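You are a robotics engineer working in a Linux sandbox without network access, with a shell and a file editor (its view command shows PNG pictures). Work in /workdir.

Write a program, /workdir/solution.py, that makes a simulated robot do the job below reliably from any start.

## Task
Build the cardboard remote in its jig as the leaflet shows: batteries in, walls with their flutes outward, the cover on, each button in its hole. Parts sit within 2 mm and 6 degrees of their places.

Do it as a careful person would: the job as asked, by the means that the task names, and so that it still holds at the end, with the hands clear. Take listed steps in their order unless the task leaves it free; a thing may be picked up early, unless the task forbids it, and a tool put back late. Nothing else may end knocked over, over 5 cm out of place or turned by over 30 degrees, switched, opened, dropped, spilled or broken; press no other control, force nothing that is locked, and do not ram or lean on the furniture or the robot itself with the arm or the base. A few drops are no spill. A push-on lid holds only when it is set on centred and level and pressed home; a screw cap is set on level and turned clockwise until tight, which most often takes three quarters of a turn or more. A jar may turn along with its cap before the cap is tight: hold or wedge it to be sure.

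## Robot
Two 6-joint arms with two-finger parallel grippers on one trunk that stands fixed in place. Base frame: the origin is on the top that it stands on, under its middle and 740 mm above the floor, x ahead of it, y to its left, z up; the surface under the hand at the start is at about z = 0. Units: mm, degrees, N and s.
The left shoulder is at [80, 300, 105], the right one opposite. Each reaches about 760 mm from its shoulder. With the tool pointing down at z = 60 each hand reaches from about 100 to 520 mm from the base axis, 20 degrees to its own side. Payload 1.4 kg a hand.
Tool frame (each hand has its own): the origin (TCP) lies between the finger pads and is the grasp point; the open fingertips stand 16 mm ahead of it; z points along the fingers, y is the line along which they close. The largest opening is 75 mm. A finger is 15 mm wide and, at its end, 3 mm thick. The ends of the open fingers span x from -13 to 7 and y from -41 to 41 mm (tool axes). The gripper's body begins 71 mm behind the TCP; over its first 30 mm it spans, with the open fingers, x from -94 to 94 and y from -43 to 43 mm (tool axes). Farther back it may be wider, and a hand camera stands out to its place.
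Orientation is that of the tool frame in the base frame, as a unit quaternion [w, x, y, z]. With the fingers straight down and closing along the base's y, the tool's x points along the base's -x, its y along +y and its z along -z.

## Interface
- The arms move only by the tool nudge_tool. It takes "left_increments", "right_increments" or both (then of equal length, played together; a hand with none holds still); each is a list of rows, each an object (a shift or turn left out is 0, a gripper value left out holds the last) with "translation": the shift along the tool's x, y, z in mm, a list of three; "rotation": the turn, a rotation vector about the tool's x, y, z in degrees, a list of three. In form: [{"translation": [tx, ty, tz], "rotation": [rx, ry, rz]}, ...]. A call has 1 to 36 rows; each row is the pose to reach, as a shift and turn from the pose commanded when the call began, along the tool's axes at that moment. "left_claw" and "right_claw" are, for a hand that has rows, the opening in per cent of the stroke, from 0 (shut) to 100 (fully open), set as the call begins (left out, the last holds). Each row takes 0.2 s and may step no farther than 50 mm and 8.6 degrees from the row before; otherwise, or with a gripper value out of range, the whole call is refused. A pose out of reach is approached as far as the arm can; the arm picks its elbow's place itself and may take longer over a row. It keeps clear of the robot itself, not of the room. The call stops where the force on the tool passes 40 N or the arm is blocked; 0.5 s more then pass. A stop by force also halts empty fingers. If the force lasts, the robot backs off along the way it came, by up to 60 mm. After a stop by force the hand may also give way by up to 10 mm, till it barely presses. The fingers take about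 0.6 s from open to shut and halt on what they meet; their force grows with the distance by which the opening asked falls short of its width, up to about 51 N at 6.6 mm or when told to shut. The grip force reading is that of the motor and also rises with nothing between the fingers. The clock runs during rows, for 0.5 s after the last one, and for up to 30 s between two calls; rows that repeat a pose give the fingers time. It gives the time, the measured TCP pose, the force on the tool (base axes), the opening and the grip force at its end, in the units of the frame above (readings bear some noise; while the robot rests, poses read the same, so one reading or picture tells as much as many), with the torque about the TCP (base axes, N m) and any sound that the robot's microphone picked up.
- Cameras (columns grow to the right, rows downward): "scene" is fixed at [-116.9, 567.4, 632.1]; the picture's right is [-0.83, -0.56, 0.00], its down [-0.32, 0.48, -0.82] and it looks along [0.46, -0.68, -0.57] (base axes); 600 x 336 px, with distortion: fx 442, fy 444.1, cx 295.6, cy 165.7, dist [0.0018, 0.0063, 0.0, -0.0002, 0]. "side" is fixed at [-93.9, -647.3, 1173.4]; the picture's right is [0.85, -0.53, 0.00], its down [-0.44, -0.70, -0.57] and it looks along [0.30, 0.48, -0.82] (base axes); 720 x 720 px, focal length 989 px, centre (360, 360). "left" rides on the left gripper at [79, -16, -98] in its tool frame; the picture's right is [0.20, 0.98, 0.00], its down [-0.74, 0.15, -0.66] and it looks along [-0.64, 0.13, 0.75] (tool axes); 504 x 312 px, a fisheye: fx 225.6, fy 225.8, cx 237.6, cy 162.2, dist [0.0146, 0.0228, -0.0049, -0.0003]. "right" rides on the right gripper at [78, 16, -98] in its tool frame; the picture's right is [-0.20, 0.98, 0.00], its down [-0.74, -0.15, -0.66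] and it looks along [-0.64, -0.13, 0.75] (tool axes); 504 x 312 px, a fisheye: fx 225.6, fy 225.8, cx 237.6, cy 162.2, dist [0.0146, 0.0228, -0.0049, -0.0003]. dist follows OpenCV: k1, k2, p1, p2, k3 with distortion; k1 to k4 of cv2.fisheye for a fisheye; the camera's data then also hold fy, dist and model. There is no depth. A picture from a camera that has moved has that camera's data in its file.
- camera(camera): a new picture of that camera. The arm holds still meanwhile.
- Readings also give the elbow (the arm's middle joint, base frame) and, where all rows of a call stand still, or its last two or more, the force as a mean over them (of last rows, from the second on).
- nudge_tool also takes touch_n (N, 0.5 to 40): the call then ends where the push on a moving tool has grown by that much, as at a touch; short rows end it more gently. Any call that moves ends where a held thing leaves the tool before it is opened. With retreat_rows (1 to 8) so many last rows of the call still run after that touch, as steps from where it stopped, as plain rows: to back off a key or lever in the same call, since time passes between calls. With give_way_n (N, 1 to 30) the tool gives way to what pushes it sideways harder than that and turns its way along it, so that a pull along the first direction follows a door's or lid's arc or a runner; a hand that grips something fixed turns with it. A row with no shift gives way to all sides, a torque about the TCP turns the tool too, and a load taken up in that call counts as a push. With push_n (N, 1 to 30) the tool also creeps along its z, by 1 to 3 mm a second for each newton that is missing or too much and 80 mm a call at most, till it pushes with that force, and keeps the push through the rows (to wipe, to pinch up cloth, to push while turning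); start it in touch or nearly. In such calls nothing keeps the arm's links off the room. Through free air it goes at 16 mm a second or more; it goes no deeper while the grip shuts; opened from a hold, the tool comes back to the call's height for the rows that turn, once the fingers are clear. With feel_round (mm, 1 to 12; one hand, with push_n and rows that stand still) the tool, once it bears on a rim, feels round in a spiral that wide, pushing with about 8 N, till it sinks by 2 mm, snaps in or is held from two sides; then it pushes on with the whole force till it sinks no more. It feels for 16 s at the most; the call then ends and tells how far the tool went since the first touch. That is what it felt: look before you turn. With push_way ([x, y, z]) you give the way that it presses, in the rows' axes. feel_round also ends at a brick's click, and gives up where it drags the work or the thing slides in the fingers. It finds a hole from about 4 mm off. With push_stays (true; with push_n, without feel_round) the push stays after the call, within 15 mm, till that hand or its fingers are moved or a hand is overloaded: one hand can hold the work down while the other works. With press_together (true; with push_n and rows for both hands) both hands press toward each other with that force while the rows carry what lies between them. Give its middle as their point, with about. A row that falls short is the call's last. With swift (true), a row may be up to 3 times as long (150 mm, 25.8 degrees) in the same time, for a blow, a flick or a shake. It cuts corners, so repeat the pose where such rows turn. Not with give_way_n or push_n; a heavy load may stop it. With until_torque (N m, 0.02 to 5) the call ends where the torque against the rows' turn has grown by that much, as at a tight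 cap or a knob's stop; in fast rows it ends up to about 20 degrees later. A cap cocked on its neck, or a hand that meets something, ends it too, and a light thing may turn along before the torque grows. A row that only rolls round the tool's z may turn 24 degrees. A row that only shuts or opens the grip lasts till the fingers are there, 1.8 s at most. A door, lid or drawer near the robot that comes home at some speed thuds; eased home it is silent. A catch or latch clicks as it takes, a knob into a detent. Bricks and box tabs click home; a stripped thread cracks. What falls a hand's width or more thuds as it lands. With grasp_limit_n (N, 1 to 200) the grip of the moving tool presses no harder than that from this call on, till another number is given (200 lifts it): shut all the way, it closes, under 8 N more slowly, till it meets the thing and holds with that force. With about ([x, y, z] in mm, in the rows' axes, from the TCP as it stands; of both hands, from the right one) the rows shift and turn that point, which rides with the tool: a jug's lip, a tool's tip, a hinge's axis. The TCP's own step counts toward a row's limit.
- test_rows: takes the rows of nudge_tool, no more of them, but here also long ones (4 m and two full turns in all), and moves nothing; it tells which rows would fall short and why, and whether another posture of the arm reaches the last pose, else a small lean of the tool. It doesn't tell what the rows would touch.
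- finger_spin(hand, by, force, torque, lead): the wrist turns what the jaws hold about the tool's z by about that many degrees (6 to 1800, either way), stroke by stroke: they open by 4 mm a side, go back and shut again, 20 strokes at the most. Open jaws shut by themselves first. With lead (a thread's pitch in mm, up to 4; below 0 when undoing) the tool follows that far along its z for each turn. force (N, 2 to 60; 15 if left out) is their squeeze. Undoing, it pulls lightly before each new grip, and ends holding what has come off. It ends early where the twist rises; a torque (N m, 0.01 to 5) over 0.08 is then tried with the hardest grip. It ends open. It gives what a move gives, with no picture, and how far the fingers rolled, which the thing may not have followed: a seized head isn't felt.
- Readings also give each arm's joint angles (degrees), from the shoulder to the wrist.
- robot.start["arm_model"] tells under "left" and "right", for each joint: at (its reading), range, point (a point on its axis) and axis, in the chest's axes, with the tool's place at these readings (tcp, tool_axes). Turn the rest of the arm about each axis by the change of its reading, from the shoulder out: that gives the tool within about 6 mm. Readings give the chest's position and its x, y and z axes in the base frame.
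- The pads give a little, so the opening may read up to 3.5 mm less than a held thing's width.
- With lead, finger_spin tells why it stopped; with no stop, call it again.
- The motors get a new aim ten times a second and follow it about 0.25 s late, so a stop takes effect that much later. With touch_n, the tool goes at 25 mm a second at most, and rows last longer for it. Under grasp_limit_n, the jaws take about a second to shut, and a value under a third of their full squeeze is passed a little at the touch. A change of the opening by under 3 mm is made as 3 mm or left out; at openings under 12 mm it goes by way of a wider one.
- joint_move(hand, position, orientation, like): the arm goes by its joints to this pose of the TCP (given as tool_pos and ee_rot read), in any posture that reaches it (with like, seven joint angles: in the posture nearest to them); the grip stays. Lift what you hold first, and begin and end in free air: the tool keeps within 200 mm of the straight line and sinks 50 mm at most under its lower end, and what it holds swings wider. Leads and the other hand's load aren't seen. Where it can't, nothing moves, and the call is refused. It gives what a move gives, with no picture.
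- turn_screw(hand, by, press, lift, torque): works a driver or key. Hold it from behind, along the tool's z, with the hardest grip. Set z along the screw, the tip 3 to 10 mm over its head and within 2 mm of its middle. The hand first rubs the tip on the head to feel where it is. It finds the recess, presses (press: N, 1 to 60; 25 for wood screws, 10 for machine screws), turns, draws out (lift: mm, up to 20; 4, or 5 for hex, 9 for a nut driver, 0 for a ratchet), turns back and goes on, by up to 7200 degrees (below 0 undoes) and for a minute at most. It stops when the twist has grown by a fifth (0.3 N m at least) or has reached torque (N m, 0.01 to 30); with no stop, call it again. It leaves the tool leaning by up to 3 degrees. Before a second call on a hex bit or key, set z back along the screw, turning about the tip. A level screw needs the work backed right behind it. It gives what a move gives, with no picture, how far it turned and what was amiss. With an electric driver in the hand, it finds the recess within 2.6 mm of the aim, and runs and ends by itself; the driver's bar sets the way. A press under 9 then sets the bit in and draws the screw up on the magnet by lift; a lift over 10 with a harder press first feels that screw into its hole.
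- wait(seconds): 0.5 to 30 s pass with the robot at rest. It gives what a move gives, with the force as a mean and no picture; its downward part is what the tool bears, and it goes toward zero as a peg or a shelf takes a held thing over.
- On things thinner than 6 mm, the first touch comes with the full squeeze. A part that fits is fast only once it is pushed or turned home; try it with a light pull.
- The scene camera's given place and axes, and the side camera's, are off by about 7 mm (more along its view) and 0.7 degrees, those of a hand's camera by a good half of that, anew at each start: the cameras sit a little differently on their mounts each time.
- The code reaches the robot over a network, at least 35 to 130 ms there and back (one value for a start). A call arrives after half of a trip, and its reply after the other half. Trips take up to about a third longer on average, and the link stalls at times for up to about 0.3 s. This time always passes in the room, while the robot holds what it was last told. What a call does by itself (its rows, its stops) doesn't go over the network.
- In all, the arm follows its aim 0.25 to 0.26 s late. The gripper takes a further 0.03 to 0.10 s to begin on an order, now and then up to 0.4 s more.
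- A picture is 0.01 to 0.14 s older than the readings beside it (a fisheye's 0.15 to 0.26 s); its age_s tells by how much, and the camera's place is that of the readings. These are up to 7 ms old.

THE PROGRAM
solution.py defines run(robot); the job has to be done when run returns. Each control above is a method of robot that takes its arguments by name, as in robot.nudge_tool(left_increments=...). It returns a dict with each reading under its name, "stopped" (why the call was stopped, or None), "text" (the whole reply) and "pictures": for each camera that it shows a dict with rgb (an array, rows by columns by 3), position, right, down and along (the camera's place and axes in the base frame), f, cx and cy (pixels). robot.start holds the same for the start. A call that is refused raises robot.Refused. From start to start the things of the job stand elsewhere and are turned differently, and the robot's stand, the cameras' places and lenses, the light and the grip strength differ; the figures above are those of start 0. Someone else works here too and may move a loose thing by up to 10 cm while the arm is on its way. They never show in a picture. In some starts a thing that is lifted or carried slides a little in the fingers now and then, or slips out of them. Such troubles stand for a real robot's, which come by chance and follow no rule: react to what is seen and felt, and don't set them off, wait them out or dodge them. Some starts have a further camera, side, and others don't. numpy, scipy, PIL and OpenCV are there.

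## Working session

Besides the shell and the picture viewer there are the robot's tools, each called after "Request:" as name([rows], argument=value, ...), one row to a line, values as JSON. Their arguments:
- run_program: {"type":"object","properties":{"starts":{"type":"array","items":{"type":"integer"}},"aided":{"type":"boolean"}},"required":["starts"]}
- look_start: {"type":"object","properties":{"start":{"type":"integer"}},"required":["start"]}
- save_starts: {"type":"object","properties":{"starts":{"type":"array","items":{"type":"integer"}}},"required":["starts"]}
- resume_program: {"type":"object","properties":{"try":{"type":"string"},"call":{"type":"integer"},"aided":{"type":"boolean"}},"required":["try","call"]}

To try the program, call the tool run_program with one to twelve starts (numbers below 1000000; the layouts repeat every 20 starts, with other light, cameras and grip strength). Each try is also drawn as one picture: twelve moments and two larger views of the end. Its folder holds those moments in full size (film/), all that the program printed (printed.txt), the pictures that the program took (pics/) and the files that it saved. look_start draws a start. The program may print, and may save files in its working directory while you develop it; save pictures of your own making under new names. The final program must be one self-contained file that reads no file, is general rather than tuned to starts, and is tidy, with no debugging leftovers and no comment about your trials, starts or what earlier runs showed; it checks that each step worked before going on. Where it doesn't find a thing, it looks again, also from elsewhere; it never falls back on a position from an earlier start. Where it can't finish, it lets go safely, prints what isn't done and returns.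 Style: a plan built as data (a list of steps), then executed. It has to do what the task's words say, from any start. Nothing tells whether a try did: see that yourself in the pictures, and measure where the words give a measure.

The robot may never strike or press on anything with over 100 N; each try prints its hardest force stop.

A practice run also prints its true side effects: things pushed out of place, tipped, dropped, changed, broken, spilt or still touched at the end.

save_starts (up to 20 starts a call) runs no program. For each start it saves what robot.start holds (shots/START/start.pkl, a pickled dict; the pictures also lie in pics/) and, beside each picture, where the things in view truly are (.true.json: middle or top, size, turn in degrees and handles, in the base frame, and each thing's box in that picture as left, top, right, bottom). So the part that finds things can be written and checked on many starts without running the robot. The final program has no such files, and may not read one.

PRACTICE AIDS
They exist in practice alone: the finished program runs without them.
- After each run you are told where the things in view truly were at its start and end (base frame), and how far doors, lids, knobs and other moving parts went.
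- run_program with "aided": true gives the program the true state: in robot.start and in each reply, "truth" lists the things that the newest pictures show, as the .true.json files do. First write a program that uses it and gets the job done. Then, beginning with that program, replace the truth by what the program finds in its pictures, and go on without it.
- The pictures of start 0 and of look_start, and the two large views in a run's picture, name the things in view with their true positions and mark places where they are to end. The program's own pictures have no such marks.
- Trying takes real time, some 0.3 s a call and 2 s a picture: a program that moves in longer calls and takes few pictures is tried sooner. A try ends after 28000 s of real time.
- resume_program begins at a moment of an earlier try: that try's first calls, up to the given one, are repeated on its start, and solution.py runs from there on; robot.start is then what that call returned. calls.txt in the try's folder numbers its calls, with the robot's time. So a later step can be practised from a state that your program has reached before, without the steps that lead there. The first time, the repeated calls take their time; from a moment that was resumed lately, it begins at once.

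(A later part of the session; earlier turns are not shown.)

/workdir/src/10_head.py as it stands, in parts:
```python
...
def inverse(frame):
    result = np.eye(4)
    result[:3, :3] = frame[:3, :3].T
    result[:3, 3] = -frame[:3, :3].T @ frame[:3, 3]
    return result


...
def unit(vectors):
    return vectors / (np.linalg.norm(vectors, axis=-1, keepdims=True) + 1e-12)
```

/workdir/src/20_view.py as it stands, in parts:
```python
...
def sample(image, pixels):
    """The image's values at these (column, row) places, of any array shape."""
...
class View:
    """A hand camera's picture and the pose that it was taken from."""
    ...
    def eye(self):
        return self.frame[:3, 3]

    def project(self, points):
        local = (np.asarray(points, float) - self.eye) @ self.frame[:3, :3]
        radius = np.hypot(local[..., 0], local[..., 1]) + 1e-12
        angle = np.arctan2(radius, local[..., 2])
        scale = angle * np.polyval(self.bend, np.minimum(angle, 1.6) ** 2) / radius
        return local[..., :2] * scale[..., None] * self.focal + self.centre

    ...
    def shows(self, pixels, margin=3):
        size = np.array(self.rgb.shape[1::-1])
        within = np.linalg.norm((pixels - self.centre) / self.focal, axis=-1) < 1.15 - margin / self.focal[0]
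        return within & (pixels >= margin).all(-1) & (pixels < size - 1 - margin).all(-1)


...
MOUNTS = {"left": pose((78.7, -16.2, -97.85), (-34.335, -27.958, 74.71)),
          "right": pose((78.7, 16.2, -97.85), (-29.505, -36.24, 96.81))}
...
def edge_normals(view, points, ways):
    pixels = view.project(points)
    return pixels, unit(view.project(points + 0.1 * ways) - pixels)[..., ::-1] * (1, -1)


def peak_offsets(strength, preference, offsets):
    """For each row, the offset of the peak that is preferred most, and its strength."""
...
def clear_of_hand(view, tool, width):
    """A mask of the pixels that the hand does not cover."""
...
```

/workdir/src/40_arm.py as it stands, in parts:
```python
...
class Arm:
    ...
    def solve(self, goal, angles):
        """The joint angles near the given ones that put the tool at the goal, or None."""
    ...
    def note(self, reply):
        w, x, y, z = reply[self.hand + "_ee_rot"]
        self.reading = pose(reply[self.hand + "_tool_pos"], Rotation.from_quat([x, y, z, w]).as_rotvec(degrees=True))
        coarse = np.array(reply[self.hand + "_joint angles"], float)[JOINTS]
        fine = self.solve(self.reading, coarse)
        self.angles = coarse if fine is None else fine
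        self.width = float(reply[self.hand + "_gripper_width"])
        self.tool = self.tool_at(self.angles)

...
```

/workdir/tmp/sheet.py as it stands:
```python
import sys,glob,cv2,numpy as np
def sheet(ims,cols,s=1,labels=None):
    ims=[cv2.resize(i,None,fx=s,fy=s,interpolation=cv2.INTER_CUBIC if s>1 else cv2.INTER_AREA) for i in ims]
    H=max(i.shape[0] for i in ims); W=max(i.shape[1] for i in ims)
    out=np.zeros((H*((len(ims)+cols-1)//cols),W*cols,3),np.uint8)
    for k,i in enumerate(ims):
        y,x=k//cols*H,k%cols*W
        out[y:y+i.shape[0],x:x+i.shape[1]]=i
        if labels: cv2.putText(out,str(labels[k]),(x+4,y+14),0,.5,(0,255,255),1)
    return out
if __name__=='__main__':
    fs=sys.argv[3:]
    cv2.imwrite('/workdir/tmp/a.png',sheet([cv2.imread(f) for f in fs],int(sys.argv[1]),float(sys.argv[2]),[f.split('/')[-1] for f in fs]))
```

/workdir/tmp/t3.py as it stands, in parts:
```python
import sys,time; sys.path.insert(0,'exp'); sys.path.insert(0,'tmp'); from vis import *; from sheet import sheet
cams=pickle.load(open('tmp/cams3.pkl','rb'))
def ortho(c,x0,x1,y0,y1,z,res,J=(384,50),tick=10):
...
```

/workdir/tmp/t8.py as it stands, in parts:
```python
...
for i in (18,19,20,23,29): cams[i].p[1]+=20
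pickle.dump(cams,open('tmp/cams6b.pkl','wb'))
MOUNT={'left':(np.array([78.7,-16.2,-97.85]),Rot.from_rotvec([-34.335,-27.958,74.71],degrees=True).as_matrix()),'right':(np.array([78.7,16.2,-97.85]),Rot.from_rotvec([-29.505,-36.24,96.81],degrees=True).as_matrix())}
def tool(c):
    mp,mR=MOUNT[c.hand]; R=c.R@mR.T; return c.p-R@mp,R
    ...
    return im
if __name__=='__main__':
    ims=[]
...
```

```bash
cd /workdir; cat runs/008_start5/say.txt; ls -la runs/008_start5
```

```text
[5 v-1 t4] mount [-5.58  1.21  3.43  0.    0.04 -0.16] 0.8992248062015504
[5 v-1 t4] True True [-339.95    4.19    0.  ]
[10 v-1 t8] mount [ 4.36  1.27 -4.45  0.12  0.05  0.19] 0.8178294573643411
[10 v-1 t8] True True [-340.55    5.63    0.  ]
[12 v0 t13] above err [ 1.67  1.48 -0.56  0.73  0.03 -0.02] innov [ 1.52  1.01 -0.33] True w 24.0 [1.3, -1.3, 0.2]
[14 v1 t17] at err [ 0.31 -0.31 -0.64  0.12 -0.06 -0.25] innov [-0.05 -0.14  0.25] True w 24.0 [0.1, 0.3, 0.2]
[16 v2 t20] shut err [ 0.3  -0.28 -0.65  0.12 -0.06 -0.23] innov [-0.13 -0.04  0.04] True w 9.8 [-1.0, -0.7, 0.4]
[19 v3 t23] lifted err [-1.69  1.64 -5.74  0.74  0.53 -0.23] innov [ 0.22 -0.71 -0.3 ] True w 9.8 [-1.0, 0.2, -2.3]
[22 v4 t30] hover err [ 0.57 -0.94  0.35 -0.1  -0.18  0.14] innov [-0.42  0.21 -0.16] True w 9.8 [1.6, -1.0, 0.1]
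[24 v5 t33] hover err [-0.24 -0.01 -1.05  0.15 -0.02  0.05] innov [ 0.41  0.14 -0.1 ] True w 9.8 [-0.3, 1.5, -1.3]
[26 v6 t39] down err [-0.57  0.6   3.07  0.17 -0.38 -0.07] innov [-0.32 -0.52  0.36] True w 9.8 [-2.8, 3.2, 1.3]
[28 v7 t44] down err [-0.53  0.56  3.06  0.08 -0.49  0.09] innov [-0.18 -0.06  0.45] True w 9.8 [-3.7, 3.3, 2.0]
[30 v8 t47] down err [-0.38  0.5   3.05  0.18 -0.39 -0.05] innov [-0.33 -0.32  0.44] True w 9.8 [-1.0, 0.5, 2.9]
[33 v9 t50] open err [-0.3   0.41  3.06  0.29 -0.27 -0.03] innov [0.05 0.1  0.46] True w 14.9 [-0.5, 1.2, -0.6]
[36 v10 t54] left err [-2.52  0.82 -7.32  0.96  0.76 -0.13] innov [ 0.18 -0.71 -0.35] True w 60.2 [-1.4, 0.6, -2.9]
[38 v11 t57] above err [-0.88 -1.15 -0.48 -0.1   0.2  -0.08] innov [ 0.09 -1.16  1.29] True w 18.6 [3.7, -1.9, 0.1]
[40 v12 t62] at err [-1.35  1.05  0.44  0.07  0.09  0.01] innov [-0.05  0.63  0.12] True w 18.6 [-0.8, 0.7, -0.9]
[42 v13 t65] shut err [-0.66  0.89  0.44  0.05 -0.08 -0.02] innov [ 0.22 -0.14  0.13] True w 3.8 [-0.5, -0.6, 0.2]
[45 v14 t68] lifted err [-1.93  0.81 -6.57  0.52  0.81  0.15] innov [ 0.08 -1.31 -0.69] True w 3.8 [-4.2, 1.6, -2.8]
[48 v15 t76] hover err [-0.79  1.69 -0.67  0.43 -0.09 -0.1 ] innov [-0.31  0.17 -0.71] True w 3.8 [-3.1, 4.4, -1.8]
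[50 v16 t79] hover err [ 0.02  1.23  0.99  0.1  -0.18 -0.04] innov [0.15 0.37 0.06] True w 3.8 [-1.8, 2.5, 0.4]
[52 v17 t84] down err [-0.49  0.49  6.93 -0.32 -0.64  0.09] innov [0.28 1.02 0.54] True w 3.8 [-1.8, 1.3, 2.6]
[54 v18 t89] down err [-0.35  0.46  6.91 -0.62 -0.87  0.01] innov [-0.37  0.28  0.7 ] True w 3.8 [-3.1, 2.9, 1.7]
[56 v19 t92] down err [-0.16  0.32  6.94 -0.57 -0.6   0.08] innov [0.12 0.45 0.75] True w 3.8 [-2.6, 3.7, 2.1]
[59 v20 t96] open err [-0.08  0.11  7.13 -0.23 -0.71 -0.03] innov [-0.3   0.03  0.54] True w 9.7 [-0.6, 1.4, 2.2]
[62 v21 t99] left err [-0.15  0.25 -4.21  0.27  0.05  0.23] innov [ 0.19  0.14 -0.35] True w 59.8 [-3.4, 3.9, -2.6]
[64 v22 t104] above err [-1.59 -0.68 -1.1  -0.02  0.6  -0.17] innov [-0.32 -1.36  0.14] True w 18.2 [1.1, -0.7, 0.5]
[66 v23 t108] at err [-1.02  0.52 -0.49  0.08  0.28  0.4 ] innov [0.33 1.21 0.18] True w 18.2 [-1.2, 1.2, -1.0]
[68 v24 t111] shut err [-0.55  0.44 -0.42  0.08  0.18  0.22] innov [ 0.11  0.49 -0.02] True w 3.8 [1.2, -0.4, 0.6]
[71 v25 t114] lifted err [-1.57  0.91 -6.26  0.55  0.66  0.14] innov [ 0.28 -0.27 -0.48] True w 3.8 [-1.1, 0.6, -2.7]
[74 v26 t122] hover err [ 0.04  0.22 -1.73  0.23 -0.13 -0.13] innov [-0.1   0.94 -0.8 ] True w 3.8 [2.6, -3.4, 1.4]
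[76 v27 t125] hover err [-1.33 -0.07  0.15 -0.01  0.07 -0.16] innov [-0.34 -0.46  0.16] True w 3.8 [-0.8, -0.7, 0.4]
[78 v28 t131] down err [-0.69  0.15  6.17 -0.46  0.03  0.09] innov [0.24 0.37 0.57] True w 3.8 [-1.8, 2.2, 2.5]
[80 v29 t136] down err [-0.7   0.18  6.03 -0.5  -0.32 -0.02] innov [0.54 0.8  0.62] True w 3.8 [0.1, -0.2, 4.0]
[82 v30 t138] down err [-0.6   0.15  6.02 -0.47 -0.41 -0.09] innov [-0.16  0.17  0.71] True w 3.8 [-0.8, 0.8, 4.3]
[85 v31 t142] open err [-0.26 -0.06  6.03 -0.14 -0.11 -0.03] innov [0.08 0.06 0.25] True w 9.8 [-0.5, 0.1, -0.4]
[88 v32 t146] left err [-0.97  1.29 -7.04  0.75  0.39  0.1 ] innov [ 0.38 -0.25 -0.42] True w 59.8 [0.4, -0.9, -1.8]
[90 v33 t150] above err [ 0.1  19.04 -0.11 -0.47 -0.08  0.06] innov [ 0.24 19.07  0.87] True w 17.8 [2.9, -1.4, 1.2]
[92 v34 t156] at err [ 0.6   4.67 -1.88 -0.63 -0.04 -0.11] innov [0.34 4.   0.08] True w 17.8 [-0.5, 0.1, 0.3]
[94 v35 t158] shut err [ 0.5   4.68 -1.85 -0.62 -0.01 -0.1 ] innov [ 0.63  2.15 -0.05] True w 0.0 [-0.3, -0.5, 0.2]
[97 v36 t161] lifted err [-2.75  2.85 -5.46 -0.42  0.61 -0.05] innov [ 0.66  2.54 -0.56] True w 0.0 [0.5, 0.1, -2.7]
[97 v36 t161] Traceback (most recent call last):
  File "solution.py", line 606, in run
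    job(L,tool_pose((-85,245,32+9),0),tool_pose((0,-99.5,30+9),0),4,15,4)
    ~~~^^^^^^^^^^^^^^^^^^^^^^^^^^^^^^^^^^^^^^^^^^^^^^^^^^^^^^^^^^^^^^^^^^
  File "solution.py", line 590, in job
    arm.glide(raised(dst,35),20); arm.creep(raised(dst,depth+4),3); rep(arm,raised(dst,depth+4),'hover')
    ~~~~~~~~~^^^^^^^^^^^^^^^^^^^
  File "solution.py", line 532, in glide
    path = self.line(goal, stride)
  File "solution.py", line 519, in line
    raise Trouble(f"the {self.hand} arm does not reach that far")
<run_path>.Trouble: the left arm does not reach that far

total 10420
drwxr-xr-x  4 agent agent    4096 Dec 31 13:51 .
drwxr-xr-x 12 agent agent    4096 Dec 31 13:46 ..
-rw-r--r--  1 agent agent    1889 Jan  1  1970 calls.txt
drwxr-xr-x  2 agent agent    4096 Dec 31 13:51 film
-rw-r--r--  1 agent agent 1455761 Jan  1  1970 film.png
-rw-r--r--  1 agent agent  287139 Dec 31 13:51 log.pkl
drwxr-xr-x  2 agent agent    4096 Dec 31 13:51 pics
-rw-r--r--  1 agent agent       0 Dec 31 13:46 printed.txt
-rw-r--r--  1 agent agent    5130 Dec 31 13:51 say.txt
-rw-r--r--  1 agent agent   30383 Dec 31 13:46 solution.py
-rw-r--r--  1 agent agent 8858654 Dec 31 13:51 views00.pkl
```

```bash
cd /workdir; cat > tmp/dv.py <<'E'
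import sys,glob,pickle,os
sys.path.insert(0,'/workdir/tmp')
from sheet import sheet
for f in sorted(glob.glob('/workdir/src/*.py')): exec(compile(open(f).read(),f,'exec'),globals())
np.set_printoptions(precision=2,suppress=True,linewidth=200)
PIC=dict(f=225.6,fy=225.8,cx=237.6,cy=162.2,dist=[0.0146,0.0228,-0.0049,-0.0003])
def mkview(d):
    v=View(dict(PIC,rgb=cv2.imdecode(d['png'],1)),d['frame'])
    for k in d:
        if k!='png': setattr(v,k,d[k])
    v.clear=clear_of_hand(v,v.tool,v.width); return v
class Lazy:
    def __init__(s,D): s.D=D; s.c={}
    def __len__(s): return len(s.D)
    def __getitem__(s,i):
        if i not in s.c:
            if len(s.c)>60: s.c.clear()
            s.c[i]=mkview(s.D[i])
        return s.c[i]
def views(run):
    run=glob.glob(f'/workdir/runs/{run}')[0]
    return Lazy([d for f in sorted(glob.glob(run+'/views*.pkl')) for d in pickle.load(open(f,'rb'))])
def oldviews(f):
    sys.path.insert(0,'/workdir/exp'); out=[]
    for c in pickle.load(open(f,'rb')):
        T=np.eye(4); T[:3,:3]=c.R; T[:3,3]=c.p; v=View(dict(PIC,rgb=c.rgb),T); v.hand=c.hand; v.tool=T@inverse(MOUNTS[c.hand]); v.width=c.read[c.hand+'_gripper_width']; v.clear=clear_of_hand(v,v.tool,v.width); out.append(v)
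    return out
def plane(v,o,eu,ev,u0,u1,v0,v1,res,tick=10,gain=1.3):
    us=np.arange(u0,u1,res*np.sign(u1-u0)); vs=np.arange(v0,v1,res*np.sign(v1-v0)); U,V=np.meshgrid(us,vs)
    uv=v.project(np.array(o)+U[...,None]*np.array(eu)+V[...,None]*np.array(ev)).astype(np.float32)
    im=cv2.convertScaleAbs(cv2.remap(v.rgb,uv[...,0],uv[...,1],cv2.INTER_CUBIC)[...,::-1].clip(0),alpha=gain)
    tu=[t for t in range(-1000,1000,tick) if min(u0,u1)<t<max(u0,u1)]; tv=[t for t in range(-1000,1000,tick) if min(v0,v1)<t<max(v0,v1)]
    for u in tu:
        a=int(round(abs(u-u0)/res)); cv2.putText(im,str(u),(a-10,10),0,.35,(0,255,255))
        for w in tv: cv2.circle(im,(a,int(round(abs(w-v0)/res))),1,(255,255,0),-1)
    for w in tv: cv2.putText(im,str(w),(0,int(abs(w-v0)/res)+4),0,.35,(0,255,255))
    return im
def top(v,z,x0,x1,y0,y1,res,**k): return plane(v,(0,0,z),(0,1,0),(1,0,0),y1,y0,x1,x0,res,**k)
def crop(v,P,size=(100,100),s=4,gain=1.3,marks=()):
    c=np.round(v.project(P)); im=cv2.getRectSubPix(v.rgb,(size[0]+1,size[1]+1),tuple(c))
    im=cv2.convertScaleAbs(cv2.resize(im,None,fx=s,fy=s,interpolation=cv2.INTER_CUBIC)[...,::-1].clip(0),alpha=gain)
    for pts,col in marks:
        for p in pts: cv2.circle(im,tuple(np.round((p-c+np.array(size)/2+.5)*s-.5).astype(int)),0,col,-1)
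    return im
def show(ims,cols=1,s=1,labels=None): cv2.imwrite('/workdir/tmp/a.png',sheet(ims,cols,s,labels))
E
cat > tmp/t9.py <<'E'
from dv import *
V=views('008*')
ix=[2,8,10,14,19,21,25,30,32]
show([crop(V[i],V[i].tool[:3,3]+(0,10,-25),(200,170),2.7) for i in ix],3,1,ix)
E
python3 tmp/t9.py
```

```text
(no output)
```

View /workdir/tmp/a.png

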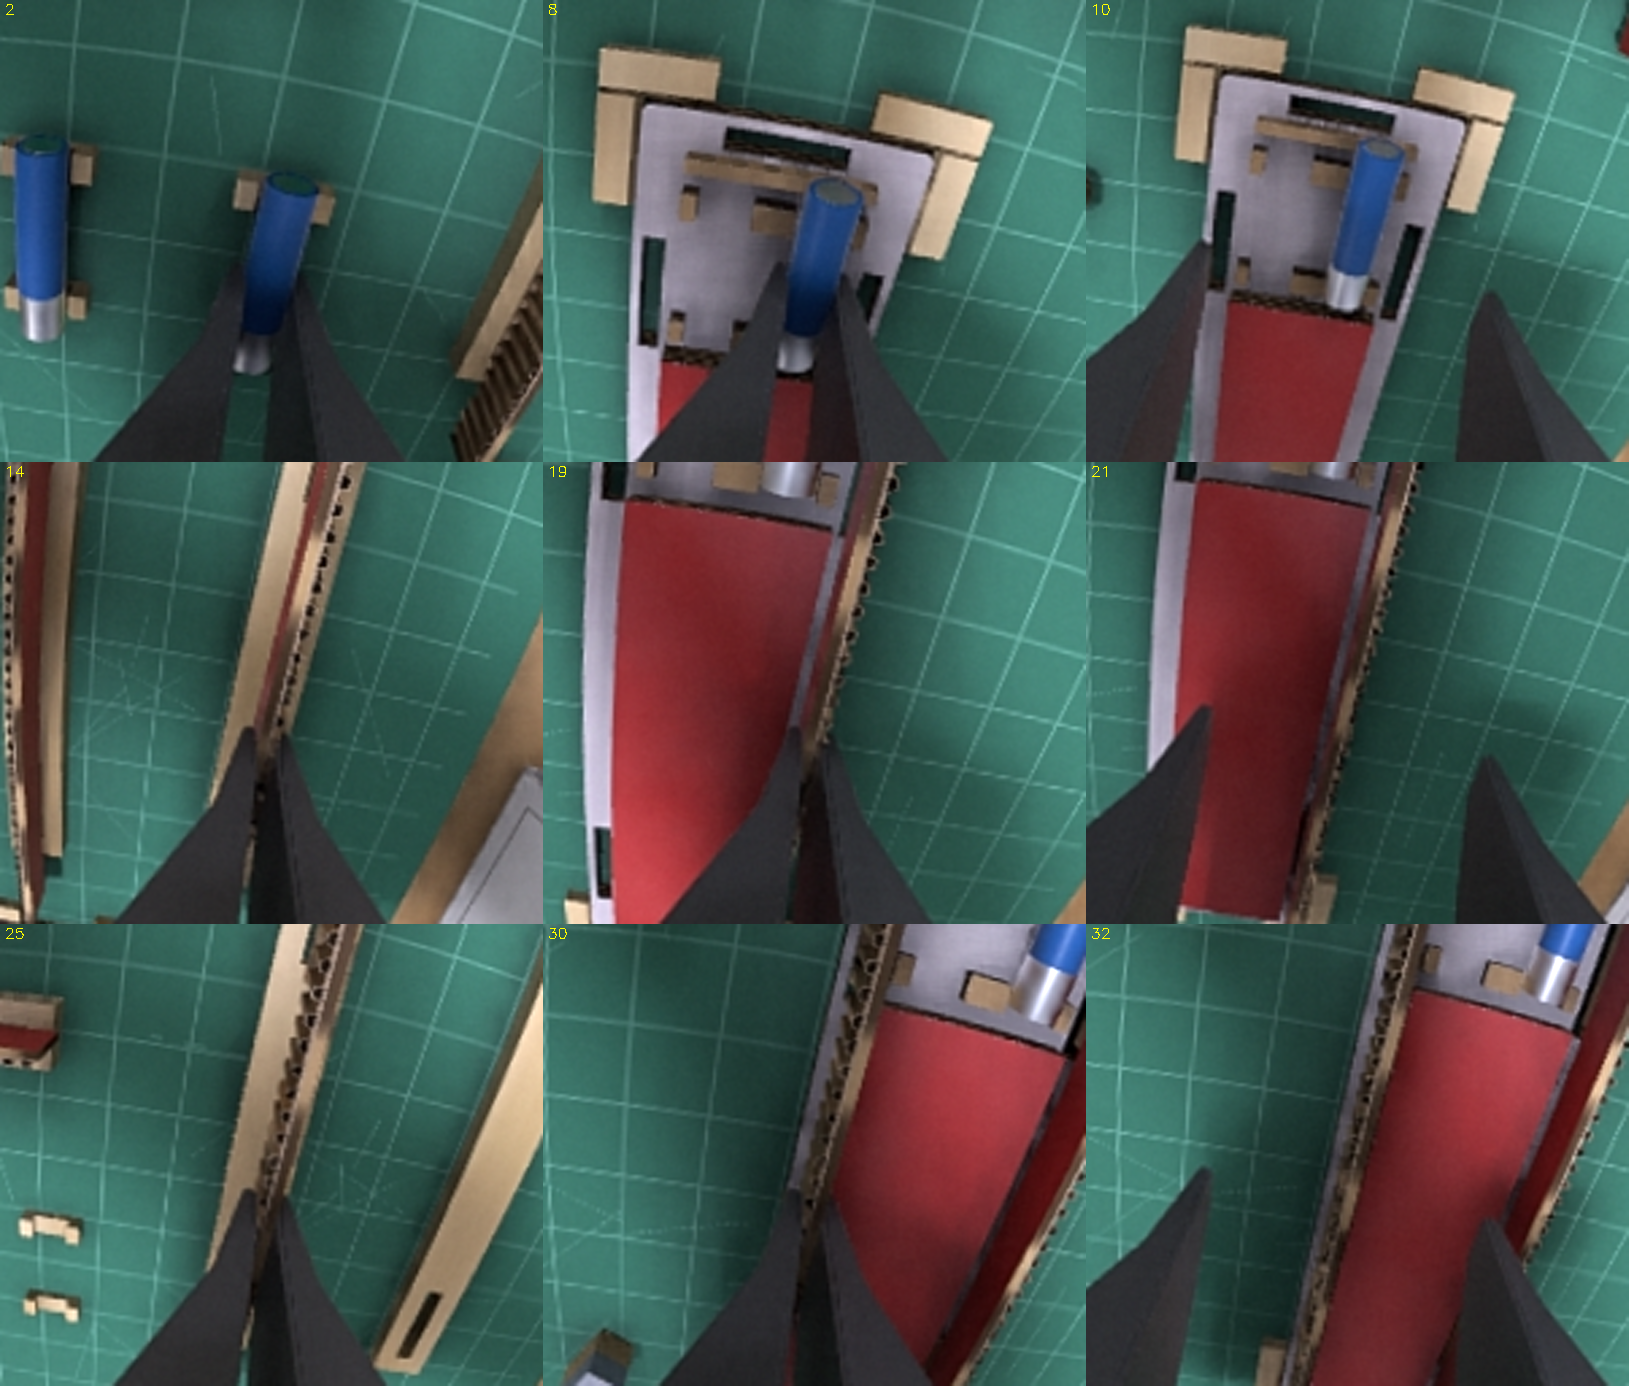

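```bash
cd /workdir; cat > tmp/ba.py <<'E'
from dv import *
def seg(a,b,step=1.5,trim=1.0):
    a,b=np.array(a,float),np.array(b,float); return a,b
def rect(x0,x1,y0,y1,z): return [((x0,y0,z),(x1,y0,z)),((x1,y0,z),(x1,y1,z)),((x1,y1,z),(x0,y1,z)),((x0,y1,z),(x0,y0,z))]
def circ(x,y,r,z,n=24):
    P=[(x+r*np.cos(a),y+r*np.sin(a),z) for a in np.linspace(0,2*np.pi,n+1)]; return list(zip(P[:-1],P[1:]))
def ba(V,model,P0,feat,maxd=200,reaches=(4,3,2,1.5,1.5),ridge=False):
    """model(P)-> list of segments (inside on the left seen from above); feat(rgb) is high inside"""
    names=list(P0); x=np.array([P0[k] for k in names],float); x0=x.copy()
    S=np.array(model(**P0),float); L=np.linalg.norm(S[:,1]-S[:,0],axis=1); n=np.maximum(1,(L/1.5).astype(int))
    si=np.repeat(np.arange(len(S)),n); t=np.concatenate([np.linspace(1.3/l,1-1.3/l,k) if k>1 else [.5] for l,k in zip(L,n)])
    def pts(x):
        S=np.array(model(**dict(zip(names,x))),float); return S[si,0]+(S[si,1]-S[si,0])*t[:,None],unit(S[si,1]-S[si,0])
    F=[cv2.GaussianBlur(feat(v.rgb).astype(np.float32),(0,0),.6) for v in V]
    for reach in reaches:
        P,W=pts(x); dP=[pts(x+.01*e)[0] for e in np.eye(len(x))]; H=np.eye(len(x))*.05; g=-.05*(x-x0); E=[]
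        off=np.arange(-reach-1.5,reach+1.51,.25)
        for v,f in zip(V,F):
            u,nr=edge_normals(v,P,W); ok=v.shows(u,5)&(sample(v.clear,u)>.99)&(np.linalg.norm(P-v.eye,axis=1)<maxd)
            if ok.sum()<3: continue
            u,nr=u[ok],nr[ok]; pr=sample(f,u[:,None]+nr[:,None]*off[:,None]); r=pr[:,8:]-pr[:,:-8]
            if ridge: r=2*pr[:,4:-4]-pr[:,8:]-pr[:,:-8]
            e,s=peak_offsets(r,r*np.exp(-.5*(off[4:-4]/reach)**2),off[4:-4])
            J=np.stack([((v.project(d[ok])-u)*nr).sum(1)/.01 for d in dP],1); w=(s>3)/(1+(3*e/reach)**2)**2
            H+=(J.T*w)@J; g+=(J.T*w)@e; E.append(e)
        x+=np.linalg.solve(H,g)
    print(' '.join(f'{k}={a:.2f}' for k,a in zip(names,x)),'| med',np.median(np.abs(np.concatenate(E))).round(2),len(np.concatenate(E)))
    return dict(zip(names,x))
if __name__=='__main__':
    A=oldviews('tmp/cams3.pkl'); B=oldviews('tmp/cams6b.pkl'); C=views('008*'); V=A[3:]+B+[C[i] for i in range(15)]
    grey=lambda c:c.min(2)
    ba(V,lambda x0,x1,y0,y1,z:rect(x0,x1,y0,y1,z),dict(x0=-29,x1=29,y0=-105,y1=105,z=15),lambda c:c[...,2])
    for sx in(1,-1):
        for sy in(1,-1): ba(V,lambda x,y,w,l,z:rect(x-w/2,x+w/2,y-l/2,y+l/2,z),dict(x=24.5*sx,y=60*sy,w=5,l=31,z=15),lambda c:-grey(c))
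    for sy in(1,-1): ba(V,lambda x,y,w,l,z:rect(x-l/2,x+l/2,y-w/2,y+w/2,z),dict(x=0,y=100*sy,w=5,l=25,z=15),lambda c:-grey(c))
    ba(V,lambda x0,x1,y0,y1,z:rect(x0,x1,y0,y1,z),dict(x0=-20,x1=20,y0=-96,y1=45,z=21),lambda c:c[...,0]-c[...,1])
    V=A[3:]+B
    ba(V,lambda x,y,w,l,z:rect(x-w/2,x+w/2,y-l/2,y+l/2,z),dict(x=65,y=-240,w=52.5,l=204.5,z=24),grey,ridge=True)
    ba(V,lambda y,d,z:[((55,y+d*k,z),(75,y+d*k,z)) for k in range(-3,4)],dict(y=-159,d=4.6,z=24),grey,ridge=True,reaches=(2,2,1.5))
    show([top(B[i],24,30,100,-350,-130,1/7,gain=3) for i in(19,20,21)])
E
python3 tmp/ba.py
```

```text
x0=-29.14 x1=29.06 y0=-105.18 y1=105.08 z=14.59 | med 0.14 4991
x=24.30 y=59.96 w=4.73 l=30.59 z=14.51 | med 0.15 679
x=24.57 y=-60.09 w=4.13 l=30.54 z=14.64 | med 0.3 471
x=-24.34 y=60.05 w=4.85 l=30.61 z=14.68 | med 0.13 981
x=-24.27 y=-60.02 w=4.70 l=30.57 z=14.52 | med 0.14 423
x=0.02 y=100.32 w=4.78 l=24.72 z=14.58 | med 0.14 794
x=0.04 y=-100.33 w=4.67 l=24.55 z=14.65 | med 0.14 342
x0=-20.10 x1=19.93 y0=-96.14 y1=46.63 z=21.22 | med 0.16 3153
x=65.00 y=-239.42 w=52.15 l=203.78 z=24.38 | med 0.18 3244
y=-159.32 d=4.61 z=24.31 | med 0.15 1060
```

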